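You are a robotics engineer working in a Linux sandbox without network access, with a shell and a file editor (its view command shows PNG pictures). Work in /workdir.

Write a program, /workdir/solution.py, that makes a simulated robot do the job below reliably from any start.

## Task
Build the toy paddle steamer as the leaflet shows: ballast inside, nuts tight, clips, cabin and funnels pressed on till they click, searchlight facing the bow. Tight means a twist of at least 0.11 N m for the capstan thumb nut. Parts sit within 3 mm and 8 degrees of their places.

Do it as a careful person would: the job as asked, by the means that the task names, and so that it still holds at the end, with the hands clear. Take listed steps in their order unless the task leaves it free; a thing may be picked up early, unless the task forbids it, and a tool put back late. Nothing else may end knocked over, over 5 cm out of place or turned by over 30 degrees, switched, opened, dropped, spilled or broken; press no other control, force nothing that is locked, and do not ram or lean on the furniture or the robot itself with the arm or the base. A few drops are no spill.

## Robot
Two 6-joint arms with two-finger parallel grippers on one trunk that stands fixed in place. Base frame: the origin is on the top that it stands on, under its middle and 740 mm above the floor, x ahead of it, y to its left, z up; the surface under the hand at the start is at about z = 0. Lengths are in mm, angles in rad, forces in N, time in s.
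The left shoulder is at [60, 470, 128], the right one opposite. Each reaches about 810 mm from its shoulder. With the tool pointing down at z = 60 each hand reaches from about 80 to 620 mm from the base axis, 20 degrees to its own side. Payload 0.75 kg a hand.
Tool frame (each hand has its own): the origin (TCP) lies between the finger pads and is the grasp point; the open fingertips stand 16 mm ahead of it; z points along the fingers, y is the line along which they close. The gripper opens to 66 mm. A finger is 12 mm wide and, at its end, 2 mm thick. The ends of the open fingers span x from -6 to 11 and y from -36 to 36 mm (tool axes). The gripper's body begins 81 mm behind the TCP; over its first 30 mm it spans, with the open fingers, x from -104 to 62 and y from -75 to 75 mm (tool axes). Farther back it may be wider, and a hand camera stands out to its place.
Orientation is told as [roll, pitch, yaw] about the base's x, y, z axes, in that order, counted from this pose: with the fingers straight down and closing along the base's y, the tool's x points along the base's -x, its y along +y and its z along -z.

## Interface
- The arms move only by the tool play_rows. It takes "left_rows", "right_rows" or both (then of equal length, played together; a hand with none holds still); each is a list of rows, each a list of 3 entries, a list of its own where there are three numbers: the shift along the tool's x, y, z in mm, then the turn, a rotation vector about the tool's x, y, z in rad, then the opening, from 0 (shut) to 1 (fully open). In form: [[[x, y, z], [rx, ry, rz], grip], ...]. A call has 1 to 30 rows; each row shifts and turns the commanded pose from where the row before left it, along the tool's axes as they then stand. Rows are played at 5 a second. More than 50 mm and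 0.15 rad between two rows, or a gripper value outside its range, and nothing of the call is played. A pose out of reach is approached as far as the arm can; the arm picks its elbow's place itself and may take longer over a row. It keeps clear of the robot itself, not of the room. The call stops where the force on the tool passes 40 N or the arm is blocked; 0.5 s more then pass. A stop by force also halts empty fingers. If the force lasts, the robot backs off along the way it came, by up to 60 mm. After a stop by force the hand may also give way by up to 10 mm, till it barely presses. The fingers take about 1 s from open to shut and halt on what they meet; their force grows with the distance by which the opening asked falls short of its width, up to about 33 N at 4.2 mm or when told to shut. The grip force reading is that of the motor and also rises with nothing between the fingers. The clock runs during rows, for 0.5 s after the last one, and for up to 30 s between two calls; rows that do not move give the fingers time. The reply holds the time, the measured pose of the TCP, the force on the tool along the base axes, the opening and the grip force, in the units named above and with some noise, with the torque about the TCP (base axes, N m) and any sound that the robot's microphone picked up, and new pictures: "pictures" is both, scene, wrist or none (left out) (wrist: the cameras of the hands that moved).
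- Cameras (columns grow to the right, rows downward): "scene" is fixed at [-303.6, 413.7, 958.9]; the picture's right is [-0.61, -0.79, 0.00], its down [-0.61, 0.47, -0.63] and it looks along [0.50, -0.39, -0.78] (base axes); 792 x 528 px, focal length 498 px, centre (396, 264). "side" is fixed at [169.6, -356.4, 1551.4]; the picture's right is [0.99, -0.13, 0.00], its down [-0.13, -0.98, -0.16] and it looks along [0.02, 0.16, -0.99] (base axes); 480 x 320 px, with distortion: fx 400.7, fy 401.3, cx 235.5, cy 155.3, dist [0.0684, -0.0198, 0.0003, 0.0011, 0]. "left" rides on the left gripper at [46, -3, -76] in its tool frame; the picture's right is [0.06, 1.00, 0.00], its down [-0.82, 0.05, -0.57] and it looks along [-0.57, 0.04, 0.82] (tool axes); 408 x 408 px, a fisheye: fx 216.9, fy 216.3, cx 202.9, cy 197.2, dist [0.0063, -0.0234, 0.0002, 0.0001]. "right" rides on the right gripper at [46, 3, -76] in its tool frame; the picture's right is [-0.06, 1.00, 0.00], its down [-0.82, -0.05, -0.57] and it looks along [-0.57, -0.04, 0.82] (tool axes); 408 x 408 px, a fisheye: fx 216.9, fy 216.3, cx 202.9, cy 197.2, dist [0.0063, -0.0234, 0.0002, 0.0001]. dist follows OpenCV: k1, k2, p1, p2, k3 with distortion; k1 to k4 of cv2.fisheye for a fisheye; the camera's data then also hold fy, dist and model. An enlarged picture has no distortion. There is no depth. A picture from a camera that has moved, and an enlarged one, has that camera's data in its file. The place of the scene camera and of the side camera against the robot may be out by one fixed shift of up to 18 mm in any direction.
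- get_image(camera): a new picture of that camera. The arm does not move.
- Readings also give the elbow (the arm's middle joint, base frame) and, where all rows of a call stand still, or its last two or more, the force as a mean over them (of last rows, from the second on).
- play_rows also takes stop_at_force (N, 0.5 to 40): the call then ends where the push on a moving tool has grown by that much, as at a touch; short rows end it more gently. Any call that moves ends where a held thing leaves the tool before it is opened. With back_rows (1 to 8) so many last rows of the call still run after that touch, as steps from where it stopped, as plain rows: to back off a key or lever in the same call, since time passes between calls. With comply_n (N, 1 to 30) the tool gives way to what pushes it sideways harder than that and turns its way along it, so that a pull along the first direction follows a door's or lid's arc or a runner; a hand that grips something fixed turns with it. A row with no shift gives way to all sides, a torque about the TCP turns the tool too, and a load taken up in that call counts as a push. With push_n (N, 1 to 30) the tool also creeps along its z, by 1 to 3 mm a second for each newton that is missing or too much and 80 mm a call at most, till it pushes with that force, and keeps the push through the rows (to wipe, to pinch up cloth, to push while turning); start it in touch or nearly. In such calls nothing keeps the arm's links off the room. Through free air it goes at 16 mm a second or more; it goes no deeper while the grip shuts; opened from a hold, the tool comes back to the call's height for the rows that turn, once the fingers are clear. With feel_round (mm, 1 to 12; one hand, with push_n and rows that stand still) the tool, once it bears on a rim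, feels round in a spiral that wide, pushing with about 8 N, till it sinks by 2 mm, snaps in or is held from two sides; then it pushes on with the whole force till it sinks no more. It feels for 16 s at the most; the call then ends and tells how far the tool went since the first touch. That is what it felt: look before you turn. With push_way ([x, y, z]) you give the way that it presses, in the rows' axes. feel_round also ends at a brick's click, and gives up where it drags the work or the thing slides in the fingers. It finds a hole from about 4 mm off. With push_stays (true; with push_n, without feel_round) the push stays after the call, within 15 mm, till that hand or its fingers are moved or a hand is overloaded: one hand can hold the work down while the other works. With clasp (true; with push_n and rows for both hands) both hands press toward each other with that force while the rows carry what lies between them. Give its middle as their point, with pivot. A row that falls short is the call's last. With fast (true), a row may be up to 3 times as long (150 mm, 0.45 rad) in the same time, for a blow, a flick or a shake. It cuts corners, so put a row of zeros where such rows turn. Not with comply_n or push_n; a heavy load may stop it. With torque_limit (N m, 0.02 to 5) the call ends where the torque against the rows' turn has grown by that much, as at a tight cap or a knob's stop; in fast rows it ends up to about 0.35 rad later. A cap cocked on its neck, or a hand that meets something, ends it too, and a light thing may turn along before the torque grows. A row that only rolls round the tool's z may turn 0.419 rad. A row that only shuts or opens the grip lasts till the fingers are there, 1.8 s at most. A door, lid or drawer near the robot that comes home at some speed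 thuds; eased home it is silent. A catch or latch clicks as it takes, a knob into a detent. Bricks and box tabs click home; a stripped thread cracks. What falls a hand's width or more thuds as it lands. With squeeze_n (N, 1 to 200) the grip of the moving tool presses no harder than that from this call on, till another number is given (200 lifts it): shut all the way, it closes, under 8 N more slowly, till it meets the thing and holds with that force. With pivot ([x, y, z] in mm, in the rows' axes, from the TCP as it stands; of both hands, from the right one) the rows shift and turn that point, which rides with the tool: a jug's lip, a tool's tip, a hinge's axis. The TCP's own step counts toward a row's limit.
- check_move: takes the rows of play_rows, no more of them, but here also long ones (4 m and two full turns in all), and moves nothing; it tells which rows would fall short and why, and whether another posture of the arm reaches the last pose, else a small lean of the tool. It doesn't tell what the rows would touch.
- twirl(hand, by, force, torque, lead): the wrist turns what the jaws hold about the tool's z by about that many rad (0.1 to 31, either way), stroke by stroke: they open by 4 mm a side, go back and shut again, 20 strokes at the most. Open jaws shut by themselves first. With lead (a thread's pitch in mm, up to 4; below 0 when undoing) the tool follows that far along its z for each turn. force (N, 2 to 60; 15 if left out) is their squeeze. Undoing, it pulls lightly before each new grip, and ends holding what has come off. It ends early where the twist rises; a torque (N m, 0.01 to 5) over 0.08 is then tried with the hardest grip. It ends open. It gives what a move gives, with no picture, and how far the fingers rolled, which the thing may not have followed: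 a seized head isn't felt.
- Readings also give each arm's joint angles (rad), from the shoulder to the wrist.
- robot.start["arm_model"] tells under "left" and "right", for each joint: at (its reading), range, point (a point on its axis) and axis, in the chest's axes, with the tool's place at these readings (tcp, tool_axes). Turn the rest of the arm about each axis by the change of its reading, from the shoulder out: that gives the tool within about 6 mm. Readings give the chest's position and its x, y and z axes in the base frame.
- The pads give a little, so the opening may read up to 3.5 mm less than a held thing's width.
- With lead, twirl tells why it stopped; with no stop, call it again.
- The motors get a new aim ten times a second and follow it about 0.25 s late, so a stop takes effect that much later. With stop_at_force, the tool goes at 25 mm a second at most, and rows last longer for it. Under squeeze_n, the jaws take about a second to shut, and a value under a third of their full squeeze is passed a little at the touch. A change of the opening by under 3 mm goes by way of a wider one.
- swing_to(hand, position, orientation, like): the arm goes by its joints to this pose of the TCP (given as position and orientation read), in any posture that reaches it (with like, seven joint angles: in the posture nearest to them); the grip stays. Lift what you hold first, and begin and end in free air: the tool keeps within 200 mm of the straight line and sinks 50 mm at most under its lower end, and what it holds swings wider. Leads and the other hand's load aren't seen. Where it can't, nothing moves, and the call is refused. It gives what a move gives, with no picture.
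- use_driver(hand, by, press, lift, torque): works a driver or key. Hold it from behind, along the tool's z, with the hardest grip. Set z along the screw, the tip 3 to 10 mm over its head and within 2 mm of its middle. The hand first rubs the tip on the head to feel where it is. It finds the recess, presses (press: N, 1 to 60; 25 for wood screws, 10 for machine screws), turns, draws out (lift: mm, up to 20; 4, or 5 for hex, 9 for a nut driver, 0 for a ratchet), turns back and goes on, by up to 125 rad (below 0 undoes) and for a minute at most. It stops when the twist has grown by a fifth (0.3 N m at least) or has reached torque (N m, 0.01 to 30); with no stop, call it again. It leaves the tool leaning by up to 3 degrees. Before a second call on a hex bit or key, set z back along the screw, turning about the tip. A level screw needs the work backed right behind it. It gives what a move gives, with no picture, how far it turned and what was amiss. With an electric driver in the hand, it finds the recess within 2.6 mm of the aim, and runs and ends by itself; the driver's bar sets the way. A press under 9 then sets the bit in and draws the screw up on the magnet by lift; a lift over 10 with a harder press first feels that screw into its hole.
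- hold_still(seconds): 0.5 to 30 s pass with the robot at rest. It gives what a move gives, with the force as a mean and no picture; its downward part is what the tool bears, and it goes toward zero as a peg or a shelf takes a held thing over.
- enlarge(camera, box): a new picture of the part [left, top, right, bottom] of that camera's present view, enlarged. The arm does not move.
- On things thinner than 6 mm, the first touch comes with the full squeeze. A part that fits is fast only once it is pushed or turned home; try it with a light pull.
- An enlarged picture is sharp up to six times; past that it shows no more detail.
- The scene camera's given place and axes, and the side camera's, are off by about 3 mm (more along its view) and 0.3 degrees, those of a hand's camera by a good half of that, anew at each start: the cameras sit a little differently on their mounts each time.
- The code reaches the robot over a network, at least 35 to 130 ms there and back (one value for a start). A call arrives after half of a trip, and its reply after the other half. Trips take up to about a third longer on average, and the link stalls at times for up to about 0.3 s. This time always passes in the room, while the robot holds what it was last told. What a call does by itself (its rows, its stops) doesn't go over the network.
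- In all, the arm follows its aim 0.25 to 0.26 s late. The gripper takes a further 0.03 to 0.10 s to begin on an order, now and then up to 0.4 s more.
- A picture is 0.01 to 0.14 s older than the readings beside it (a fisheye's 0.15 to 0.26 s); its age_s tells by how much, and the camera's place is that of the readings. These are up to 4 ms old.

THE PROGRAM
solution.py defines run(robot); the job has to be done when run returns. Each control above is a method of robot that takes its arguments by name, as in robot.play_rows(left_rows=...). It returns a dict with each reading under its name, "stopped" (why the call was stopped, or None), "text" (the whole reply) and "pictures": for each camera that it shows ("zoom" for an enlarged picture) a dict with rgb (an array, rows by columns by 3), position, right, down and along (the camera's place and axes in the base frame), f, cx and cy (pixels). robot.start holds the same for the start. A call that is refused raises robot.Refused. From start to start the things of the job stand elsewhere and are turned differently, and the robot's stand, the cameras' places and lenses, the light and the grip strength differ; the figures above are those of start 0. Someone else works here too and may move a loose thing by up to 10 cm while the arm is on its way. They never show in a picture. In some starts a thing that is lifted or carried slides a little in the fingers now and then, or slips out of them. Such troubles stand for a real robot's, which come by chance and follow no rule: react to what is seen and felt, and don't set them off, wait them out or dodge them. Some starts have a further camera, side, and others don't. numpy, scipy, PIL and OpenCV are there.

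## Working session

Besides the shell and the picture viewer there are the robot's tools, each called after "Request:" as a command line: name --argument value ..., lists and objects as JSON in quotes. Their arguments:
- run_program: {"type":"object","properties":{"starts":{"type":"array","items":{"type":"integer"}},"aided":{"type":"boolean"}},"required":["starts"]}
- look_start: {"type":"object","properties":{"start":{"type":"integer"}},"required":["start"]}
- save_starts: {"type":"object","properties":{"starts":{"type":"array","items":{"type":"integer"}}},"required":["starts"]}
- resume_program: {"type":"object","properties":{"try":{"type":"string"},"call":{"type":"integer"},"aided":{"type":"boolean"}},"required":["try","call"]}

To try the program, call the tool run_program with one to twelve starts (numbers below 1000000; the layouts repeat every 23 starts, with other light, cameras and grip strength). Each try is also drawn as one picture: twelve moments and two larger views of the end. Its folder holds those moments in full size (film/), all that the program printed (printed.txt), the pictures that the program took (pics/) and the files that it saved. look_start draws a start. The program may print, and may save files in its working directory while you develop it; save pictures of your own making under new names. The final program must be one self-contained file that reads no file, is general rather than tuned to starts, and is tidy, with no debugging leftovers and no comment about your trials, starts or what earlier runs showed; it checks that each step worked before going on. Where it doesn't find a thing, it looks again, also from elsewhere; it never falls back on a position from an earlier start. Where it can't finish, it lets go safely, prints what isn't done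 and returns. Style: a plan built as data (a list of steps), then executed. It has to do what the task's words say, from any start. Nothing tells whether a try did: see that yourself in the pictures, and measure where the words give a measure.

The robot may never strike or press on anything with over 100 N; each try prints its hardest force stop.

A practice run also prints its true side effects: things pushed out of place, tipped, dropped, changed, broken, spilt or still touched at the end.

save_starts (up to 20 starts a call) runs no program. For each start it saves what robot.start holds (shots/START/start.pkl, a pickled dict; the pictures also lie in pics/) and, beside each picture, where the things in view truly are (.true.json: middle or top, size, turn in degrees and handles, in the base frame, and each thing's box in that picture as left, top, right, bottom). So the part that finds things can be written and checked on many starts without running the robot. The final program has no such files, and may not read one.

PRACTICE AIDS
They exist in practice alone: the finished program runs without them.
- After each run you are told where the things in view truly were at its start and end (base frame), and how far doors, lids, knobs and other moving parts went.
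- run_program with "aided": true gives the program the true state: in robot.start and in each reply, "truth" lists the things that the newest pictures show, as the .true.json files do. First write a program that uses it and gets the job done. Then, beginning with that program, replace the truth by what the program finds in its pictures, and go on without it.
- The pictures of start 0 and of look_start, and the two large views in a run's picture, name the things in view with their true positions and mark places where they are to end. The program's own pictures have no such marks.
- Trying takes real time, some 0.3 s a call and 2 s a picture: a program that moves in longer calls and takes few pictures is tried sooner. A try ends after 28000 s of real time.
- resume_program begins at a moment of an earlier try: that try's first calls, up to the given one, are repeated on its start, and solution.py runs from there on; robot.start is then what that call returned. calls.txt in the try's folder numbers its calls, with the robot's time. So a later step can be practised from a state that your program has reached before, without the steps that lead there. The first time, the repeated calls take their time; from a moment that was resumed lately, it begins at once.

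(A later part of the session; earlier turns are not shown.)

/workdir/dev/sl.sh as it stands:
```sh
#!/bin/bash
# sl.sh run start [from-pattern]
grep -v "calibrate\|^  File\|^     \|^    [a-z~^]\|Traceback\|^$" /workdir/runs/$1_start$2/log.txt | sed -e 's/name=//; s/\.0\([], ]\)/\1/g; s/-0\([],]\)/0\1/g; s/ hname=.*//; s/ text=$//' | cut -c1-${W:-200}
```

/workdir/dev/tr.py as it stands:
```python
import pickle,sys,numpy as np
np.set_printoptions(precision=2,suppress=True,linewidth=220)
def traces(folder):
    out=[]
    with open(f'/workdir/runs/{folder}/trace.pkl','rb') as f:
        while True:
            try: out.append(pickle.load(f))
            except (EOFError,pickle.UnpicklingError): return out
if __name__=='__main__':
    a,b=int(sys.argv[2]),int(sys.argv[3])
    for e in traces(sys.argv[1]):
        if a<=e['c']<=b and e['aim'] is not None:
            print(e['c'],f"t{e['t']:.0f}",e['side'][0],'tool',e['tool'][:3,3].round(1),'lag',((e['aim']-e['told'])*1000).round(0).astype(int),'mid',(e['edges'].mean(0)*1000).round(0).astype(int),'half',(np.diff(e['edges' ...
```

```bash
cd /workdir; cat src/d_arm.py
```

```text
# ---------------------------------------------------------------- arms

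STIFFNESS = np.array([160.0, 200.0, 400.0, 58.0, 145.0, 14.0]) * 1000   # N mm per rad, joint by joint
SLACK = np.array([1.8, 16.0, 6.0, 1.5, 2.2, 2.0]) / 1000                # half of each joint's friction band, rad
OFFSET_SPREAD = np.array([1.0, 2.0, 2.0, 3.0, 3.0, 3.0]) * DEG          # how far the joints may be from their readings
FULL_OPENING = 66.0
BEARING = 14.0   # N of upward force that friction alone does not show


class Trouble(Exception):
    """A step cannot go on as planned."""


class NoWay(Trouble):
    """The arm has not moved, as it finds no clear way."""


class Lost(Trouble):
    """The part has left the fingers."""


class Listening:
    """The robot, with a count of the snap fits that its microphone has heard take and come loose."""

    def __init__(self, robot):
        self.robot, self.start = robot, robot.start
        self.snaps, self.pops, self.popped_last = 0, 0, False

    def call(self, control, **arguments):
        try:
            reply = getattr(self.robot, control)(**arguments)
        except self.robot.Refused as refusal:
            raise Trouble(f"the robot refuses: {refusal}") from refusal
        heard = " ".join(line for line in reply.get("text", "").splitlines() if line.startswith("heard"))
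        self.snaps += heard.count("snap")
        self.pops += heard.count("pop")
        if "snap" in heard or "pop" in heard:
            self.popped_last = heard.rfind("pop") > heard.rfind("snap")
        return reply

    def picture(self, camera, box=None):
        if box is None:
            return self.call("get_image", camera=camera)["pictures"][camera]
        return self.call("enlarge", camera=camera, box=box)["pictures"]["zoom"]


def turned(axis, angles):
    c, s = np.cos(angles), np.sin(angles)
    R = np.zeros(np.shape(angles) + (3, 3))
    i, j = (axis + 1) % 3, (axis + 2) % 3
    R[..., axis, axis], R[..., i, i], R[..., j, j], R[..., j, i], R[..., i, j] = 1, c, c, s, -s
    return R


class Chain:
    """Base turn, two links and a roll-pitch-roll wrist. All joints at zero point straight up."""

    def __init__(self, model, chest, tool):
        used = [i for i, axis in enumerate(model["axis"]) if norm(np.array(axis)) > 0.5]
        points = apply(chest, np.array(model["point"])[used])
        self.shoulder = points[1]
        self.upper, self.fore = norm(points[2] - points[1]), norm(points[4] - points[2])
        self.hand = norm(apply(chest, model["tcp"]) - points[4])
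        rest = np.array(model["at"])[used]
        signs = np.sign(np.sum(self.jacobian(self.solve(tool))[3:].T * np.array(model["axis"])[used], axis=1))
        q = self.solve(tool, signs * rest)
        limits = q[:, None] + signs[:, None] * (np.array(model["range"])[used] - rest[:, None])
        self.low, self.high = limits.min(axis=1), limits.max(axis=1)
        self.joints = lambda readings: q + signs * (np.array(readings)[used] - rest)

    def frames(self, q):
        """Each joint's axes after its turn, and the elbow, wrist and tool points."""
        axes = [turned(2, q[..., 0])]
        for i, axis in enumerate((1, 1, 2, 1, 2), 1):
            axes.append(axes[-1] @ turned(axis, q[..., i]))
        elbow = self.shoulder + self.upper * axes[1][..., 2]
        wrist = elbow + self.fore * axes[2][..., 2]
        return axes, elbow, wrist, wrist + self.hand * axes[5][..., 2]

    def forward(self, q):
        axes, _, _, tip = self.frames(q)
        T = np.zeros(q.shape[:-1] + (4, 4))
        T[..., :3, :3], T[..., :3, 3], T[..., 3, 3] = axes[5], tip, 1
        return T

    def jacobian(self, q, point=None):
        axes, elbow, wrist, tip = self.frames(q)
        spins = np.array([R[:, k] for R, k in zip(axes, (2, 1, 1, 2, 1, 2))])
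        pivots = np.array([self.shoulder, self.shoulder, elbow, wrist, wrist, wrist])
        return np.c_[np.cross(spins, (tip if point is None else point) - pivots), spins].T

    def solve(self, T, near=None):
        """Joint angles for tool poses, elbow up; not a number where they are out of reach."""
        w = T[..., :3, 3] - self.hand * T[..., :3, 2] - self.shoulder
        cosine = (np.sum(w ** 2, axis=-1) - self.upper ** 2 - self.fore ** 2) / (2 * self.upper * self.fore)
        bend = np.where(np.abs(cosine) < 1, np.arccos(np.clip(cosine, -1, 1)), np.nan)
        turn = np.arctan2(w[..., 1], w[..., 0])
        lean = (np.arctan2(np.hypot(w[..., 0], w[..., 1]), w[..., 2])
                - np.arctan2(self.fore * np.sin(bend), self.upper + self.fore * cosine))
        R = np.swapaxes(turned(2, turn) @ turned(1, lean + bend), -1, -2) @ T[..., :3, :3]
        q = np.stack([turn, lean, bend, np.arctan2(R[..., 1, 2], R[..., 0, 2]),
                      np.arccos(np.clip(R[..., 2, 2], -1, 1)), np.arctan2(R[..., 2, 1], -R[..., 2, 0])], axis=-1)
        return q if near is None else near + wrap(q - near)

    def room(self, q):
        """How far the joints are from their limits and from stretched postures, in rad; below 0 if beyond."""
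        room = np.minimum(q - np.maximum(self.low, [-2.1, -9, 0.3, -1.6, 0.2, -9]),
                          np.minimum(self.high, [2.1, 9, 9, 1.6, 9, 9]) - q).min(axis=-1)
        return np.nan_to_num(room, nan=-1.0)

    def elbow_corners(self, q):
        """Two points at the upper arm's far end, which stands out behind the elbow."""
        axes, elbow, _, _ = self.frames(q)
        return elbow[..., None, :] + np.array([[-59, 25, -12], [-59, -25, -12]]) @ np.swapaxes(axes[1], -1, -2)


def between(A, B, count):
    """Poses along the straight way from A to B, without A."""
    step = gap(A, B)
    return np.array([nudged(A, step * k / count) for k in range(1, count + 1)])


class Arm:
    """One arm. Poses and joint angles are the true ones as far as the offsets are known."""

    def __init__(self, robot, side):
        self.robot, self.side, start = robot, side, robot.start
        chest = pose(start["chest position"], np.array(start["chest axes"]).T)
        self.chain = Chain(start["arm_model"][side], chest, self.told_pose(start))
        self.lens = View(start["pictures"][side])
        self.told_mount = inv(self.told_pose(start)) @ self.lens.T
        self.mount = self.told_mount.copy()
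        self.offsets = np.zeros(6)
        self.opening, self.wood = 1.0, None
        self.read(start)
        self.forget_aim()

    def told_pose(self, reply):
        axes = Rotation.from_euler("xyz", reply[self.side + "_orientation"]).as_matrix() @ DOWNWARD
        return pose(reply[self.side + "_position"], axes)

    def read(self, reply):
        angles = self.chain.joints(reply[self.side + "_joint angles"])
        solved = self.chain.solve(self.told_pose(reply), angles)
        self.told = solved if np.all(np.abs(solved - angles) < 0.05) else angles
        self.width = reply[self.side + "_gripper_width"]
        self.force = np.array(reply.get(self.side + "_mean force", reply[self.side + "_force"]))
        self.twist = -self.told_pose(reply)[:3, 2] @ reply[self.side + "_wrist_torque"]
        self.reply = reply  # dev
        trace(self)  # dev

    @property
    def q(self):
        return self.told + self.offsets

    @property
    def tool(self):
        return self.chain.forward(self.q)

    def wound_up(self):
        """How far the motors' aim lies beyond the first three joints, from the force they report."""
        wrist = self.chain.frames(self.told)[2]
        return -self.chain.jacobian(self.told, wrist)[:3].T @ self.force / STIFFNESS

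    def forget_aim(self):
        """After a stop the motors' aim is no longer the one sent: reckon it anew."""
        self.aim = self.told + self.wound_up()
        self.edges = np.array([-SLACK, SLACK])
        self.heading = np.zeros(6)

    def send(self, aims, rest=1, **options):
        """Play the motors' aims, one a row where the row limits allow it. Returns why it stopped, if it did."""
        rows, before = [], self.chain.forward(self.aim)
        for T in self.chain.forward(np.array(aims)):
            step = gap(before, T)
            count = int(max(norm(step[:3]) / 49, norm(step[3:]) / 0.147)) + 1
            for after in between(before, T, count):
                row = inv(before) @ after
                rows.append([row[:3, 3].tolist(), rotvec(row).tolist(), self.opening])
                before = after
        return self.play(rows, aims[-1], rest, **options)

    def roll(self, angle, pace=0.41, rest=2, **options):
        """Turn the last joint alone, by at most the pace a row."""
        count = int(abs(angle) / pace) + 1
        self.heading[5] = np.sign(angle)
        rows = [[[0, 0, 0], [0, 0, angle / count], self.opening]] * count
        return self.play(rows, self.aim + angle * np.eye(6)[5], rest, **options)

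    def play(self, rows, aim, rest, **options):
        rows = rows + [[[0, 0, 0], [0, 0, 0], self.opening]] * rest
        for first in range(0, len(rows), 30):
            reply = self.robot.call("play_rows", **{self.side + "_rows": rows[first:first + 30]}, **options)
            self.aim = np.array(aim)
            self.read(reply)
            if reply["stopped"]:
                self.forget_aim()
                return reply["stopped"]
        if np.any(np.abs(self.aim - self.told - self.wound_up()) > 0.15):
            self.forget_aim()
        return None

    def follow(self, path, rest=1, free=True):
        """Go along joint angles, always aiming past them by the friction that is in the way."""
        path, start = np.array(path) - self.offsets, self.told
        heading, lead, aims, turns = self.heading, self.aim - self.told, [], np.zeros(6, bool)
        moving = np.zeros(6, bool)
        for before, after in zip([start, *path], path):
            ahead = (after if len(path) > 12 else path[-1]) - before
            now = np.abs(ahead) > 0.0003
            turns = np.where(now, np.sign(ahead) != heading, turns) | (turns & (len(path) <= 12))
            heading = np.where(now, np.sign(ahead), heading)
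            lead = np.where(now, np.where(heading > 0, self.edges[1], self.edges[0]), lead)
            moving |= now
            if not aims and turns.any():
                aims.append(start + lead)
            aims.append(after + lead)
        self.heading = heading
        stopped = self.send(aims, rest)
        if free and not stopped and self.heading.any() and self.force[2] < BEARING:
            self.learn_friction(moving, turns & (np.abs(path[-1] - start) < 0.06))
        return stopped

    def learn_friction(self, moved, turned_back):
        """A joint that has just moved rests at one edge of its friction band."""
        for j in np.flatnonzero(moved):
            this = int(self.heading[j] > 0)
            change = self.aim[j] - self.told[j] - self.edges[this, j]
            width = self.edges[1, j] - self.edges[0, j] + self.heading[j] * change * turned_back[j]
            self.edges[this, j] += change
            self.edges[1 - this, j] = self.edges[this, j] - self.heading[j] * np.clip(width, 0.6 * SLACK[j], 3 * SLACK[j])

    def line(self, T, speed=150.0, rest=2, free=True):
        step = gap(self.tool, T)
        count = int(max(norm(step[:3]), 300 * norm(step[3:])) / (0.2 * speed)) + 1
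        path = self.chain.solve(between(self.tool, T, count), self.q)
        if self.chain.room(path[-1]) < -0.1 or np.isnan(path).any():
            raise Trouble("a pose is out of reach")
        return self.follow(path, rest, free)

    def settle(self, T, within=1.2, speed=60.0, tries=3):
        """Bring the tool to a pose, correcting until the readings agree or it bears on something."""
        for _ in range(tries):
            if self.line(T, speed, rest=3):
                raise Trouble("the arm was stopped on its way")
            miss = gap(self.tool, T)
            if self.force[2] > BEARING:
                return self.ease()
            if max(norm(miss[:3]), 80 * norm(miss[3:])) < within:
                break

    def rise(self, height):
        """Go straight up, or by the shoulder where the arm cannot."""
        try:
            self.line(lifted(self.tool, height), speed=80)
        except Trouble:
            self.dip(self.tool[:3, 3], -height)

    def wrist_turn(self, point, step):
        """The turns of the wrist's joints that shift a point of the tool in x and y and turn the tool about z."""
        return np.r_[0, 0, 0, np.linalg.solve(self.chain.jacobian(self.q, point)[[0, 1, 5], 3:], step)]

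    def nudge(self, point, step, free=True):
        """A fine correction by the wrist alone, whose joints have the least friction."""
        return self.follow([self.q + self.wrist_turn(point, step)], 3, free)

    def relax(self):
        """Take the aim of the shoulder and elbow into the middle of their friction, where they do not creep."""
        middle = self.told + self.edges.mean(axis=0)
        self.send([self.aim + (middle - self.aim) * [0, 1, 0.5, 0, 0, 0]], rest=2)

    def way_down(self, point):
        """How a point of the tool moves per mm that it sinks when the shoulder alone turns, and that turn."""
        swing = self.chain.jacobian(self.q, point)[:3, 1]
        return swing / -swing[2], -1 / swing[2]

    def dip(self, point, depth, straight_after=np.inf, rest=3):
        """Lower or raise a point of the tool by the shoulder alone: with the other joints at rest it strays least.

        Past a given depth the wrist makes up for the shoulder's arc.
        """
        way, turn = self.way_down(point)
        sunk = np.linspace(0, depth, int(abs(depth) / 4) + 2)
        aims = self.aim + np.maximum(sunk - straight_after, 0)[:, None] * self.wrist_turn(point, [-way[0], -way[1], 0])
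        edge = self.told[1] + self.edges[int(depth > 0), 1]
        aims[:, 1] = (max(edge, self.aim[1]) if depth > 0 else edge) + sunk * turn
        self.heading[1] = np.sign(depth)
        return self.send(aims, rest)

    def wiggle(self, point, angle):
        """Turn to and fro about the upright through a point, so that a part bearing on a rim can slide in."""
        turn = self.wrist_turn(point, [0, 0, angle])
        self.heading = np.zeros(6)
        return self.send([self.aim + share * turn for share in (0.5, 1, 1, 0, -1, -1, 0, 0.6, 0, -0.3, 0)], rest=3)

    def pressing(self, point, force):
        """The motors' aim at which the tool, resting as it is, pushes with a force at a point."""
        lead = self.chain.jacobian(self.q, point)[:3].T @ force / STIFFNESS
        return self.told + self.edges.mean(axis=0) + lead + np.clip(lead, -SLACK, SLACK)

    def press(self, point, newtons, rest=3):
        self.heading = np.zeros(6)
        return self.send(np.linspace(self.aim, self.pressing(point, -newtons * UP), 5)[1:], rest)

    def ease(self):
        """Stop pushing, and stay."""
        self.heading = np.zeros(6)
        self.send(np.linspace(self.aim, self.told + self.edges.mean(axis=0), 3)[1:])

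    def grip(self, width, **options):
        self.opening = float(np.clip(width / FULL_OPENING, 0, 1))
        self.send([self.aim], **options)

    def camera(self, q=None):
        return self.chain.forward(self.q if q is None else q) @ self.mount

    def fingers(self):
        return [(mesh, self.tool @ at(y=side * self.width / 2)) for mesh, side in zip(FINGERS, (1, -1))]

    def links(self, q):
        """Rough bodies of the whole arm, which hide the table from the fixed camera."""
        axes, elbow, _, tip = self.chain.frames(q)
        origins = self.chain.shoulder, self.chain.shoulder, elbow, tip
        return [(mesh, pose(origin, axes[k])) for mesh, origin, k in zip(LINKS, origins, (0, 1, 2, 5))]

    def placed(self, picture):
        view = View(picture, self.wood)
        view.told = self.chain.solve(view.T @ inv(self.told_mount), self.told)
        if not np.all(np.abs(view.told - self.told) < 0.05):
            view.told = self.told
        view.T, view.fingers = self.camera(view.told + self.offsets), self.fingers()
        return view

    def look(self, points=None, margin=6.0):
        """A picture of the hand's camera: the whole of it, or enlarged round some points."""
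        self.lens.T = self.camera()
        box = None if points is None else self.lens.box(points, margin)
        whole = box is None or box[2] - box[0] > 0.75 * self.lens.size[0]
        return self.placed(self.robot.picture(self.side, None if whole else box))
```

```bash
cd /workdir; cat src/h_job.py src/j_plan.py
```

```text
# ---------------------------------------------------------------- the job

ROLLS = {"pennant": (-5, 0, 5), "searchlight": range(-30, 31, 6)}   # turns to try for parts that roll between the pads
LANDMARKS = ("hull", "deck", "cabin", "funnel", "wheelhouse", "roof")   # the parts by which the boat is followed
ABOARD = 20.0   # a part higher than this is on the boat, where it may be perched on anything


class Missing(Trouble):
    """A thing is not where it was last seen."""

    def __init__(self, thing):
        super().__init__(f"the {thing.name} is not where it was")
        self.thing = thing


def levelled(T, z=None):
    return at(T[0, 3], T[1, 3], T[2, 3] if z is None else z, yaw_of(T))


def nearest_variant(name, T, like):
    """Pose T, turned to the one of its look-alike yaws that is nearest to another pose's."""
    order, turn = KINDS[name].order, yaw_of(inv(T) @ like)
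    return T @ at(yaw=turn - wrap(turn, 2 * PI / order) if order else turn)


class Workplace:
    """The robot at its bench: moves the arms about and keeps track of the things."""

    def __init__(self, robot):
        self.robot, self.bench = Listening(robot), Bench()
        self.arms = [Arm(self.robot, side) for side in ("left", "right")]
        self.scene_shift, self.hull = np.zeros(3), Thing("hull", at())
        self.hull.place = at()
        self.held, self.holder, self.in_hand, self.held_width = None, None, None, 0.0

    # -- moving

    def parking(self, arm, reach=240):
        return arm.chain.solve(pose(arm.chain.shoulder * [1, 1, 0] + [reach, -10 * np.sign(arm.chain.shoulder[1]), 280], DOWNWARD))

    def park(self, arm, reach=240):
        if np.abs(arm.q - self.parking(arm, reach)).max() > 0.15:
            self.drive(arm, self.parking(arm, reach))

    def make_way(self, middle, radius):
        """Park both arms where they hide least of a round patch from the fixed camera."""
        fixed, patch = View(self.robot.start["pictures"]["scene"]), TABLE[norm(TABLE - middle * [1, 1, 0]) < radius][::9] + 30 * UP
        for arm in self.arms:
            self.park(arm, max((240, 330, 420), key=lambda reach: in_sight(
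                fixed, patch, arm.links(self.parking(arm, reach))).mean() - reach / 3000))

    def load(self):
        """Balls in the tool's frame that cover the held part."""
        return np.c_[apply(self.in_hand, self.held.mesh.spots[:80]), np.full(80, 2.0)]

    def drive(self, arm, q):
        if arm.chain.room(q) < -0.05:
            raise Trouble("a pose is out of reach")
        stopped = arm.follow(self.bench.route(arm, q, self.load() if self.holder is arm else None), rest=2)
        self.check_hold()
        if stopped:
            raise Trouble(f"the {arm.side} arm was stopped: {stopped}")

    def travel(self, arm, q):
        for other in self.arms:
            if other is not arm:
                self.park(other)
        self.drive(arm, q)

    def check_hold(self):
        if self.held and self.holder.width < self.held_width - 6.5:
            raise Lost(f"the {self.held.name} slipped out of the fingers")

    # -- seeing

    def scene_view(self, middle, radius):
        """The table as the fixed camera sees it, pieced together from enlargements."""
        self.make_way(middle, radius)
        whole = View(self.robot.picture("scene"))
        pixels = whole.project(TABLE[12:-12:4, 8:-8:4].reshape(-1, 3) + 20 * UP)
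        rgb, (width, height) = cv2.resize(whole.rgb, None, fx=4, fy=4, interpolation=cv2.INTER_CUBIC), whole.size
        for i, j in np.unique(pixels[whole.shows(pixels)] // (whole.size // 4), axis=0).astype(int):
            box = np.array([i, j, i + 1, j + 1]) * np.tile(whole.size // 4, 2)
            zoom = self.robot.picture("scene", box.tolist())
            rgb[j * height:(j + 1) * height, i * width:(i + 1) * width] = zoom["rgb"]
        view = View({**zoom, "rgb": rgb, "cx": zoom["cx"] + i * width, "cy": zoom["cy"] + j * height})
        view.T[:3, 3] += self.scene_shift
        view.fingers = [(POLE, at())] + [link for arm in self.arms for link in arm.links(arm.q)]
        view.balance()
        return view

    def spot_hull(self):
        """A picture of the fixed camera that shows the bare hull, and the hull's pose in it."""
        for y, radius in (0, 240), (130, 120), (-130, 120):
            scene = self.scene_view(np.array([320, y, 0]), radius)
            for hull in hunt(scene, "hull", [], scene.fingers, (np.array([300, 0]), 280)):
                log("spot", score=hull.score, at=hull.T[:3, 3])  # dev
                if hull.score > 0.25:
                    return scene, Fit([scene.crop(hull.middle, 210).shrunk(1.5)], alone(hull.mesh), hull.T, firmness(20, 12, 0.3, 3),
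                                      screens=scene.fingers, reach=(8, 5, 3, 2, 1.5)).T
        raise Trouble("the hull is not in sight")

    def survey(self):
        """Find the hull and calibrate the arms on it, anew if it was moved meanwhile; then find the parts."""
        scene, seen = self.spot_hull()
        self.bench.things = [self.hull] + hunt(scene, "leaflet", [], scene.fingers, (np.array([600, 0]), 220))[:1]
        for _ in range(3):
            self.hull.T, before = levelled(seen, 0), seen
            calibrated = self.calibrate()
            scene, seen = self.spot_hull()
            log("hull", moved=gap(before, seen), calibrated=calibrated)  # dev
            if calibrated and norm(gap(before, seen)[:2]) < 4 and abs(gap(before, seen)[5]) < DEG:
                break
        else:
            raise Trouble("the hands' cameras do not make out the hull")
        self.scene_shift = self.hull.T[:3, 3] - seen[:3, 3]
        scene.T[:3, 3] += self.scene_shift
        self.bench.things = [self.hull]
        for name, middle in (("leaflet", (600, 0)), ("hull tray", (330, 330)), ("fittings tray", (330, -370))):
            self.bench.things += hunt(scene, name, self.bench.things, scene.fingers, region=(np.array(middle), 200))[:1]
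        for thing in self.bench.things:
            thing.T, thing.score = levelled(thing.T, 0), 1.0
        for tray in self.bench.named("fittings tray"):
            self.bench.walls = tray.T[:2, 3] + ALCOVE
        self.bench.search(scene, scene.fingers)
        self.bench.mark_bare(scene, scene.fingers)
        log("scene", view=scene.shrunk(2), things=self.bench.things)  # dev
        self.sweep(self.bench.unexplained(12, 4) & (TABLE[..., 0] >= 0))
        self.bench.mark_clutter()

    def calibrate(self):
        """Look at the hull from varied postures of each arm. Returns whether enough of the pictures were of use."""
        calibration = Calibration(self.arms, self.hull)
        for arm in self.arms:
            arm.offsets = np.zeros(6)
        for arm in self.arms:
            towards = unit((arm.chain.shoulder - self.hull.T[:3, 3]) * [1, 1, 0])
            options, leans = (np.concatenate(v) for v in zip(*[
                self.bench.viewpoints(arm, self.hull.T[:3, 3] + 40 * UP + shift * towards, 230) for shift in (10, 60)]))
            chosen = [options[np.argmin(norm(options - arm.q) + 5 * leans)]]
            while len(chosen) < 8:
                apart = norm((options[:, None] - np.array(chosen)) * [1, 1, 1, 1, 1, 0.45]).min(axis=1)
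                chosen.append(options[np.argmax(apart)])
            woods = []
            for q in chosen[:1] + sorted(chosen[1:5], key=lambda q: q[5]) + chosen[5:]:
                self.travel(arm, q)
                view = arm.look()
                if calibration.add(arm, view):
                    woods.append(view.balance())
                log("calibrate", view=view, side=arm.side, T=self.hull.T, offsets=arm.offsets / DEG, good=len(woods))  # dev
                if len(woods) == 5:
                    break
            if len(woods) < 3:
                return False
            arm.wood = np.median(woods, axis=0)
        return True

    def inspect(self, point, radius=115, names=None):
        """Look down on a place with a hand's camera and search it for parts."""
        options = []
        for arm in self.arms:
            for distance in (290, 240):
                for q, lean in zip(*self.bench.viewpoints(arm, point, distance)):
                    options.append((3 * lean + 0.15 * norm(q - arm.q) + (distance < 290) + 0.001 * norm(point - arm.chain.shoulder),
                                    arm.side, tuple(q), arm))
        for *_, q, arm in sorted(options)[:12:3]:
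            try:
                self.travel(arm, np.array(q))
            except NoWay:
                continue
            view = arm.look(point[None], radius)
            self.bench.search(view, view.fingers, (point, 1.4 * radius), names)
            self.bench.mark_bare(view, view.fingers)
            log("inspect", view=view, side=arm.side, point=point, things=self.bench.things)  # dev
            return

    def sweep(self, cells, until_found=None):
        """Inspect those of these cells that were not seen bare and the parts in doubt, or all until a part is found."""
        reach = np.min([norm(TABLE[..., :2] - arm.chain.shoulder[:2]) for arm in self.arms], axis=0)
        cells = cells & (reach < 700) & self.bench.on_table(TABLE, 40, 10)
        for leaflet in self.bench.named("leaflet"):
            local = apply(inv(leaflet.T), TABLE)
            cells &= (local[..., 0] < -5) | (np.abs(local[..., 1]) > 220)
        done = np.zeros_like(cells)
        for _ in range(40):
            todo = cells if until_found else cells & ~self.bench.bare
            todo = cv2.morphologyEx(todo.astype(np.uint8), cv2.MORPH_OPEN, np.ones((4, 4))) > 0
            for thing in self.bench.loose():
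                todo |= (norm(TABLE[..., :2] - thing.middle[:2]) < 40) & (thing.score < SURE) & (thing.name in self.bench.wanted())
            todo = (todo & ~done).astype(np.float32)
            if not todo.any() or (until_found and until_found not in self.bench.wanted()):
                break
            worth = cv2.GaussianBlur(todo, (0, 0), 12) ** 0.3 - np.min(
                [norm(TABLE - arm.tool[:3, 3]) + 400 * (np.abs(arm.q - self.parking(arm)).max() < 0.15) for arm in self.arms], axis=0) / 2000
            point = TABLE.reshape(-1, 3)[np.argmax(np.where(cv2.GaussianBlur(todo, (0, 0), 8) > 0.002, worth, -9))]
            point = TABLE[(todo > 0) & (norm(TABLE - point) < max(110, norm(TABLE[todo > 0] - point).min() + 20))].mean(axis=0)
            self.inspect(point)
            done |= norm(TABLE - point) < 112

    def refine(self, view, name, T, screens):
        """A loose part's pose from a close picture: it stands level on its floor unless the picture shows otherwise."""
        mesh, reach = MESHES[name], (4, 2.5, 1.5, 0.8, 0.5)
        floor = floor_level(T[:3, 3], self.bench.things)
        perched = KINDS[name].perch and T[2, 3] > floor + KINDS[name].perch / 2
        fit = Fit([view], alone(mesh), T, firmness(10, 0.8, 0.4, 10), levelled(T, floor + perched * KINDS[name].perch), screens, reach)
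        if fit.support < 0.9 or T[2, 3] > ABOARD:
            free = Fit([view], alone(mesh), T, firmness(10, 3, 8, 10), screens=screens, reach=reach)
            if free.support > fit.support + 0.08 and (T[2, 3] > ABOARD or -4 < apply(free.T, mesh.points)[:, 2].min() - floor < 10):
                fit = free
        paint, _ = paint_match(view, mesh, fit.T, screens)
        return Thing(name, fit.T, min(fit.support, fit.all_round, 1.0) * (0.4 + 0.6 * paint))

    def locate(self, arm, thing, margin=25):
        """Measure a loose part's pose with a hand's camera."""
        view = arm.look(apply(thing.T, thing.mesh.points), margin)
        others = [other for other in self.bench.things if other is not thing and other.score >= SURE]
        screens = view.fingers + self.bench.screens([thing])
        guesses = [thing] + hunt(view, thing.name, others, view.fingers, (thing.middle, margin + 10))[:2]
        best = max((self.refine(view, thing.name, guess.T, screens) for guess in guesses), key=lambda found: found.score)
        log("locate", view=view, name=thing.name, T=best.T, score=best.score, moved=gap(thing.T, nearest_variant(thing.name, best.T, thing.T)))  # dev
        if best.score < 0.5:
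            raise Missing(thing)
        thing.T, thing.score = nearest_variant(thing.name, best.T, thing.T), max(best.score, thing.score, SURE)

    def find_again(self, name, near=None):
        """Search for a kind of part: near a point, then with the fixed camera, then all over the table."""
        if near is not None:
            self.inspect(near * [1, 1, 0], 135, [name])
        if name in self.bench.wanted():
            scene = self.scene_view(np.array([320, 0, 0]), 600) if near is None else self.scene_view(near, 130)
            self.bench.search(scene, scene.fingers, names=[name])
        if name in self.bench.wanted() and not self.bench.likeliest(name):
            self.sweep(np.ones_like(self.bench.bare), name)

    def held_body(self):
        return [(self.held.mesh, self.holder.tool @ self.in_hand)] if self.held else []

    def see_held(self, view):
        """Measure how the part sits in the fingers; it may have slid or tipped between the pads."""
        arm, mesh = self.holder, self.held.mesh
        T = arm.tool @ self.in_hand
        if self.held.name == "pennant":
            T = flag_turned(view, T, view.fingers, 70)
        pads = arm.tool @ at(3, 0, FINGER_LENGTH - KINDS[self.held.name].deep)

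        def fitted(start, spreads, reach=(1.5, 1, 0.6, 0.4)):
            return Fit([view], alone(mesh), start, firmness_in(pads, start[:3, 3], spreads), screens=view.fingers, reach=reach)

        def rating(fit):
            slid = inv(pads) @ fit.T @ inv(T) @ pads
            paint, _ = paint_match(view, mesh, fit.T, view.fingers)
            return (fit.support * min(fit.seen / max(still.seen, 1), 1) * (1 + paint) / 2
                    - 0.008 * norm(slid[:3, 3]) - 0.003 * norm(rotvec(slid)) / DEG)

        firmly = 0.7, 0.4, 0.5, 0.7, 1.0, 1.5
        fit = still = fitted(T, firmly)
        if still.support < 0.95 and self.held.name in ROLLS:
            starts = [pose(y * pads[:3, 1]) @ T @ at(yaw=yaw * DEG) for y in (-1.3, 0, 1.3) for yaw in ROLLS[self.held.name]]
            fit = still = max((fitted(start, firmly) for start in starts), key=rating)
        if still.support < 0.93:
            starts = [pads @ pose((x, 0, z), rot([0, pitch * DEG, 0])) @ inv(pads) @ T
                      for x in (-4, 0, 4) for z in (-5, 0, 5) for pitch in (-9, 0, 9)]
            rough = max((fitted(start, (3, 0.5, 3, 1.5, 6, 3), (3, 2, 1, 0.6)) for start in starts), key=rating)
            slid = fitted(rough.T, (1.5, 0.4, 1.5, 1, 3, 1.5))
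            fit = slid if rating(slid) > rating(still) + 0.03 else still
        log("held", view=view, name=self.held.name, T=fit.T, support=[still.support, fit.support], seen=fit.seen, tool=arm.tool, moved=gap(self.in_hand, inv(arm.tool) @ fit.T))  # dev
        if fit.support > 0.4:
            self.in_hand = inv(arm.tool) @ fit.T

    def move_boat(self, T):
        for thing in self.bench.things:
            if thing.place is not None:
                thing.T = T @ thing.place

    def match_boat(self, view, T, reach=(5, 3, 2, 1.2, 0.8)):
        """Fit the boat, as far as it is built, to a picture: how well it is borne out, and its pose."""
        aboard = [thing for thing in self.bench.things if thing.place is not None]
        base = [(thing.mesh, thing.place) for thing in aboard if thing.name in LANDMARKS]
        screens = [(thing.mesh, T @ thing.place) for thing in aboard if thing.name not in LANDMARKS]
        screens += view.fingers + self.held_body() + self.bench.screens(aboard)
        fit = Fit([view], base, T, firmness(8, 2, 0.35, 2), levelled(T, 0), screens, reach, 600)
        return fit.support * min(fit.seen / 60, 1.0), fit.T

    def see_boat(self, arm, strays=((6, 3 * DEG), (14, 7 * DEG))):
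        """Follow the boat, which slides easily, with a hand's camera. Returns whether it was made out."""
        view = arm.look()
        best, T = self.match_boat(view, self.hull.T)
        for shift, turn in strays:
            if best < 0.7:
                tried = [self.match_boat(view, self.hull.T @ at(x, y, 0, yaw)) for x, y in circle(shift, 6) for yaw in (-turn, 0, turn)]
                best, T = max([(best, T)] + [(support - 0.08, T) for support, T in tried], key=lambda item: item[0])
        log("boat", view=view, T=T, support=best, moved=gap(self.hull.T, T), things=[t for t in self.bench.things if t.place is not None])  # dev
        if best > 0.5:
            self.move_boat(T)
        return best > 0.5

    def boat_in(self, scene):
        """How well the fixed camera's picture bears out the boat near where it was, and its pose."""
        boat = joined([(thing.mesh, thing.place) for thing in self.bench.things if thing.place is not None])
        bare = ~boat.hides(apply(inv(self.hull.T), scene.T[:3, 3]), boat.spots)
        boat.spots, boat.spot_normals, boat.spot_paint = boat.spots[bare], boat.spot_normals[bare], boat.spot_paint[bare]
        guesses = [T for rank in slide(scene, boat, [self.hull.T @ at(yaw=yaw * DEG) for yaw in range(-90, 91, 4)], 150, 3, 3)
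                   for _, T in rank]
        return max((self.match_boat(scene.crop(apply(T, boat.middle), 210).shrunk(1.5), T, (8, 5, 3, 2, 1.5))
                    for T in [self.hull.T] + guesses), key=lambda item: item[0])

    def find_boat(self):
        """Search for the boat with the fixed camera."""
        scene = self.scene_view(self.hull.middle, 180)
        best, T = self.boat_in(scene)
        log("findboat", view=scene.crop(self.hull.middle, 300), support=best, moved=gap(self.hull.T, T), things=[Thing(t.name, T @ t.place) for t in self.bench.things if t.place is not None])  # dev
        if best < 0.45:
            raise Trouble("the boat is not in sight")
        self.move_boat(levelled(T, 0))

    def peek_at_boat(self, arm, over):
        """Measure the boat's pose from both sides of a tool pose from which the held part hides it."""
        sightings = []
        for side in (1, -1):
            for aside, rise in ((100, 5), (100, 30), (80, 45)):
                T = lifted(over, rise) @ at(y=side * aside)
                q = arm.chain.solve(T)
                if arm.chain.room(q) > 0.05 and self.bench.margins(T, np.r_[hand_balls(FULL_OPENING), self.load()]).min() > 15:
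                    self.travel(arm, q)
                    if self.see_boat(arm, strays=()):
                        sightings.append(self.hull.T)
                    break
        if sightings:
            self.move_boat(nudged(sightings[0], gap(sightings[0], sightings[-1]) / 2))
        return bool(sightings)


# ---------------------------------------------------------------- the leaflet

SEARCH = [(0, 0), (0.9, 0), (-0.9, 0), (0, 0.8), (0, -0.8), (1.7, 0), (-1.7, 0)]   # mm along the tool's x and y
PITCH, THREAD_LENGTH = 1.0, 6.7   # mm that a nut sinks in a turn, and in all
STROKE, LIGHT_STROKES = 2.7, 6    # the wrist turns a nut from minus to plus this many rad, so many times
SQUEEZE, TIGHT = 22, 0.16         # N on a nut, and the twist to be felt in N m, well over the 0.11 asked for

# Each part goes on an earlier one: its seat in that one's frame, how deep they engage, and how it is made fast.
Step = collections.namedtuple("Step", "label name on seat depth finish")
PLAN = [
    Step("paddle wheel", "paddle wheel", "hull", at(-135.5, 0, 7), 11, "lay"),
    Step("ballast", "ballast", "hull", at(15, 0, 8), 4, "lay"),
    Step("port clip", "clip", "hull", at(-135.5, 47, 31.3), 11.3, "click"),
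    Step("starboard clip", "clip", "hull", at(-135.5, -47, 31.3), 11.3, "click"),
    Step("deck", "deck", "hull", at(39, 0, 40), 17.4, "lay"),
    Step("port life ring", "life ring", "deck", at(-109, 35, 4), 11.8, "lay"),
    Step("starboard life ring", "life ring", "deck", at(-109, -35, 4), 11.8, "lay"),
    Step("stern nut", "nut", "hull", at(-68.2, 0, 44), 13.6, "screw"),
    Step("bow nut", "nut", "hull", at(98.3, 0, 44), 13.6, "screw"),
    Step("cabin", "cabin", "deck", at(-28.8, 0, 4), 11, "click"),
    Step("port funnel", "funnel", "cabin", at(36, 17, 34), 12, "click"),
    Step("starboard funnel", "funnel", "cabin", at(36, -17, 34), 12, "click"),
    Step("wheelhouse", "wheelhouse", "cabin", at(-28, 0, 34), 8, "lay"),
    Step("port crown", "crown", "port funnel", at(z=66), 9, "lay"),
    Step("starboard crown", "crown", "starboard funnel", at(z=66), 9, "lay"),
    Step("roof", "roof", "wheelhouse", at(z=22), 6, "lay"),
    Step("mast", "mast", "deck", at(107, 0, 4), 17, "lay"),
    Step("searchlight", "searchlight", "roof", at(z=11), 10, "lay"),
    Step("basket", "basket", "mast", at(z=50), 54, "lay"),
    Step("pennant", "pennant", "mast", at(z=82), 22, "lay"),
]


def run(robot):
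    job, undone = Builder(robot), list(PLAN)
    try:
        job.survey()
        while undone:
            job.do(undone[0])
            undone.pop(0)
    except Trouble as trouble:
        print(f"Stopped: {trouble}. Not done: {', '.join(step.label for step in undone)}.")
    job.stand_clear()
    if job.unheard > 0:
        print("A snap fit was pressed home without a click being heard.")
```

```bash
cd /workdir; cat dev/k9.py; echo -----; cat dev/k5.py; echo ----; W=200 dev/sl.sh 026 40 | grep -n -A32 "searchlight" | sed -n '1,200p' | grep -A40 "== step 17" | head -50
```

```text
import sys
exec(open('/workdir/dev/lg.py').read().split("if __name__")[0]); exec("def pic(path):"+open('/workdir/dev/lg.py').read().split("def pic(path):")[1])
job=restored('026_start42',17);B=job.bench;t=B.named('searchlight')[0];arm=job.arms[1]
t.T=at(117-8,-610,0,98*DEG)
print(t.T[:3,3],arm.offsets/DEG,arm.chain.low.round(2),arm.chain.high.round(2))
c=B.grasp_costs(arm,'searchlight',t.T,55,[t])
G=t.T@np.array([[grasp_pose('searchlight',y,l) for y in KINDS['searchlight'].yaws] for l in LEANS])
q=arm.chain.solve(G);Tt=arm.chain.forward(q-arm.offsets);b=hand_balls(66)
P=b[:,:3]@np.swapaxes(Tt[...,:3,:3],-1,-2)+Tt[...,None,:3,3];rad=norm(P[...,:2]-arm.chain.shoulder[:2]);z=P[...,2]
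m=(np.hypot(np.maximum(rad-108,0),np.maximum(z-74,0))+np.minimum(np.maximum(rad-108,z-74),0)-b[:,3]-2).min(-1)
for i,l in enumerate(LEANS): print(round(l/DEG),c[i].round(0),m[i].round(0),arm.chain.room(q[i]).round(2))
-----
import sys
exec(open('/workdir/dev/lg.py').read().split("if __name__")[0]); exec("def pic(path):"+open('/workdir/dev/lg.py').read().split("def pic(path):")[1])
def log(tag,**kw):
    if tag=='plan': print(a,*[f"{k}={np.round(v,1) if not isinstance(v,(str,type(None))) else v}" for k,v in kw.items()])
for a in sys.argv[1:]:
    f,k=a.split(':');job=restored(f,int(k));step=PLAN[int(k)];B=job.bench;n=len(TABLE)-len(B.bare);B.bare=np.pad(B.bare,((n,0),(0,0)));B.clutter=np.pad(B.clutter,((n,0),(0,0)),"edge")
    for _ in range(3):
        try: thing,arm,g,w,relay=job.plan(step,job.bench.likeliest(step.name))
        except Trouble as e: print(e);break
        if relay is None: break
        thing.T=relay
----
391:== step 17 searchlight call 958 t 1452 cpu 61
392:#376 t1452 c958 plan searchlight cost=1.71 lean=10 yaw=0 side=right at=[174.4,-165.56,-2.95] relay=None
393:#377 t1457 c960 locate searchlight score=0.96 moved=[-3.25,3.36,2.57,0,0.02,-0.02]
394:#378 t1461 c963 close searchlight score=0.97 moved=[-0.1,-0.17,0,0,0,0]
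395:#379 t1464 c965 grip searchlight width=19.9 miss=[0.19,0.32,0,0,0,0] shift=[-0.1,-0.2,-0.4,0,0,0]
396-#380 t1476 c969 boat support=0.85 moved=[-1.41,1.65,-0.05,-0.01,0.01,0]
397:#381 t1476 c970 held searchlight support=[0.92,0.92] seen=243 moved=[-0.15,-0.01,-0.63,0,0,0]
398-#382 t1476 c970 mouth roof support=0.92 seen=155 moved=[0.24,-0.09,-0.97,-0.01,0.01,0]
399:#383 t1482 c974 held searchlight support=[0.93,0.93] seen=242 moved=[-0.11,0.18,-0.35,0,-0.01,-0.02]
400-#384 t1482 c974 mouth roof support=0.95 seen=67 moved=[0.62,-0.25,-0.66,-0.01,0,0.01]
401-#385 t1494 c982 trim tries=7 miss=[-0.54,0.36,0,0.09,0.34,0.04] above=7.59
402:#386 t1496 c984 dip searchlight miss=[0.35,0.64,-7.84,-1.24,0.12,-0.04]
403-   TEXT heard: pop play_rows 985
404-#387 t1503 c989 boat support=0.81 moved=[0.12,0.24,0.17,0,0,0]
405:#388 t1503 c990 seat searchlight support=0.96 paint=0.86 across=1.57 along=-1.13 turn=[0.14,-0.28,-0.95]
406-#389 t1513 c994 boat support=0.86 moved=[0.9,-0.59,-0.24,-0.02,0,-0.01]
407-#390 t1524 c1001 again cabin newtons=9 cost=0.01 miss=[-4.53,-8.19,4.58] force=[-1.4,2.05,1.39] sprung=1
408-#391 t1531 c1007 boat support=0.82 moved=[0.27,1.46,-1.04,0.02,0,0]
409-#392 t1544 c1015 again funnel newtons=9 cost=0.01 miss=[-0.92,-0.68,3.07] force=[-0.81,-0.44,13.19] sprung=1
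410-#393 t1560 c1022 boat support=0.87 moved=[-0.04,-0.49,-0.46,0.01,0,0]
411-#394 t1572 c1030 again funnel newtons=9 cost=1.04 miss=[1.14,1.32,3.29] force=[-0.69,-0.46,16.52] sprung=1
412-#395 t1587 c1037 boat support=0.75 moved=[-0.43,-0.55,1.34,-0.01,0,0]
413-#396 t1600 c1045 again clip newtons=9 cost=0.02 miss=[-1.31,0.76,2.25] force=[-0.67,1.02,12.47] sprung=1
414-#397 t1610 c1051 boat support=0.85 moved=[0.18,0.58,-0.51,0,0,0]
415-#398 t1623 c1059 again clip newtons=9 cost=0.01 miss=[0.6,-0.67,2.9] force=[-2.36,1.95,11.98] sprung=1
416-#399 t1634 c1065 boat support=0.85 moved=[0.07,-0.9,0.46,0,0,0]
417-   TEXT heard: snap play_rows 1070
418-#400 t1642 c1071 again cabin newtons=9 cost=0.01 miss=[0.25,0.05,1.47] force=[-0.28,0.3,7.42] sprung=0
419-== step 18 basket call 1074 t 1647 cpu 65
420-#401 t1647 c1074 plan basket cost=0.82 lean=0 yaw=75 side=right at=[460.35,-425.99,1.8] relay=None
421-#402 t1654 c1077 locate basket score=0.79 moved=[-8.5,4.42,1.82,0.03,0,0]
422-#403 t1654 c1077 plan basket cost=0.02 lean=0 yaw=315 side=right at=[451.86,-421.57,3.62] relay=None
423-#404 t1660 c1079 locate basket score=0.96 moved=[0,-0.26,0.19,-0.04,-0.01,0]
424-#405 t1665 c1083 close basket score=0.93 moved=[0.15,-0.51,-0.48,-0.01,-0.01,-0.04]
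425-#406 t1668 c1085 grip basket width=24 miss=[-0.03,-0.06,0.06,0,0,-0.01] shift=[-0.6,-0.08,-1.21,0,0,0]
426-#407 t1675 c1088 boat support=0.82 moved=[1.84,-2.1,0.01,0.01,0,-0.01]
427-#408 t1675 c1089 held basket support=[0.94,0.94] seen=248 moved=[-0.48,-0.64,0.72,0,-0.01,0.01]
428-#409 t1675 c1089 mouth mast support=0.98 seen=214 moved=[0.93,-0.87,-0.18,0.01,0,0]
429-#410 t1679 c1092 held basket support=[0.93,0.93] seen=251 moved=[0.03,0.07,0.1,0,0,0]
430-#411 t1679 c1092 mouth mast support=0.98 seen=140 moved=[0.7,-1.06,-0.24,0.01,0,0]
431-#412 t1684 c1095 trim tries=2 miss=[-0.12,-0.08,0,-0.21,-0.29,0.12] above=4.92
```

```bash
cd /workdir; python3 dev/lg.py 026_start40 388 390 400 w=1500 >/dev/null; python3 dev/tr.py 026_start40 984 1004 | cut -c1-200; sed -n '985,1003p' runs/026_start40/calls.txt | cut -c1-160
```

```text
985 t1498 r tool [281.   61.9 133.3] lag [ -1 -12 -15   8   3   0] mid [  0 -12 -15   7  -3   1] half [ 1 22  5  2  1  3] F [-1 -2  0] M [-0.01, -0.01, 0.0] w 19.9 32.8
986 t1499 r tool [281.1  61.9 133.4] lag [ -1 -12 -14   8   2   0] mid [  0 -12 -15   7  -3   1] half [ 1 22  5  2  1  3] F [0 0 0] M [-0.08, 0.03, -0.03] w 31.8 0.1
987 t1501 r tool [281.7  62.9 176.5] lag [  0  30 -67   7  37   9] mid [  0 -12 -15   7  -3   1] half [ 1 22  5  2  1  3] F [ -6 -12  -4] M [0.21, -0.13, -0.03] w 31.8 0.1
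988 t1503 r tool [281.7  63.  176.8] lag [  0  28 -63   7  35   9] mid [  0   6 -62   7  37   6] half [ 1 24  5  2  1  3] F [-2 -5 -2] M [0.11, -0.12, -0.02] w 66.0 0.0
991 t1508 r tool [ 301.8 -461.4  299.1] lag [ 17 -16   5  -9   3  13] mid [  0   6 -62   7  37   6] half [ 1 24  5  2  1  3] F [6 1 3] M [-0.02, -0.17, -0.04] w 66.0 0.0
992 t1512 l tool [260.8  52.1 168.9] lag [ -5  28 -29  -1  12   3] mid [-47  14 -14  -4   8 -39] half [ 2 18  6  0  3  2] F [-4  8 -2] M [0.09, 0.12, 0.02] w 65.9 0.0
993 t1513 l tool [260.9  51.9 169. ] lag [ -5  28 -28  -1  13   3] mid [ -3   9 -24  -2  15   1] half [ 2 18  6  0  3  2] F [-4  8 -2] M [0.11, 0.11, 0.0] w 65.9 0.1
995 t1515 l tool [261.   51.6 169.1] lag [ -5  26 -26  -1  11  -3] mid [ -3   9 -24  -2  15   1] half [ 2 18  6  0  3  2] F [-4  8 -2] M [0.01, 0.01, -0.01] w 31.8 0.0
996 t1517 l tool [277.6  53.9 160.2] lag [12 65 16  4  9  3] mid [ -3   9 -24  -2  15   1] half [ 2 18  6  0  3  2] F [ 0 -9 30] M [0.26, -0.41, -0.01] w 31.6 0.1
997 t1518 l tool [276.9  55.2 151. ] lag [ -3  -9 -26  -2   8   1] mid [ -3   9 -24  -2  15   1] half [ 2 18  6  0  3  2] F [ 2 -3 -3] M [0.05, -0.03, -0.03] w 31.8 0.1
998 t1520 l tool [277.2  53.6 145.6] lag [ -2  28 -23  -1  11   1] mid [ -3   9 -24  -2  15   1] half [ 2 18  6  0  3  2] F [-4  8 -2] M [-0.2, -0.05, 0.03] w 31.8 0.1
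999 t1522 l tool [276.8  54.3 141.8] lag [ -3  26 -16  -3  11   1] mid [ -3   9 -24  -2  15   1] half [ 2 18  6  0  3  2] F [-2  4  0] M [0.02, 0.05, -0.01] w 31.8 0.0
1000 t1524 l tool [275.9  55.  132.9] lag [-2 26 -9 -3  7  2] mid [ -3   9 -24  -2  15   1] half [ 2 18  6  0  3  2] F [-1  2  1] M [0.02, -0.05, -0.01] w 31.8 0.1
1002 t1525 l tool [275.9  54.6 136.2] lag [ -2   9 -12  -3   3   3] mid [ -3   9 -24  -2  15   1] half [ 2 18  6  0  3  2] F [-2  5 -2] M [-0.23, -0.05, 0.01] w 31.8 0.1
1003 t1527 l tool [275.7  53.9 183.1] lag [ -1 -14 -15  -2   6   5] mid [ -3   9 -24  -2  15   1] half [ 2 18  6  0  3  2] F [ 0  0 -4] M [-0.2, -0.04, -0.03] w 31.8 0.1
1004 t1529 l tool [275.4  54.4 183.6] lag [ -1 -14 -14  -2   1   5] mid [ -3   7 -10  -2   2   6] half [ 2 21  6  0  3  1] F [-4  6 -4] M [-0.16, -0.11, 0.01] w 66.0 0.0
985 1497.7 s play_rows
986 1498.8 s play_rows
987 1500.6 s play_rows
988 1502.8 s play_rows
989 1502.8 s get_image
990 1503.0 s enlarge
991 1508.5 s play_rows
992 1512.4 s play_rows
993 1513.4 s play_rows
994 1513.4 s get_image
995 1514.9 s play_rows
996 1517.1 s play_rows
997 1518.2 s play_rows
998 1520.0 s play_rows
999 1522.0 s play_rows
1000 1523.9 s play_rows
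1001 1524.0 s enlarge
1002 1525.1 s play_rows
1003 1526.9 s play_rows
```

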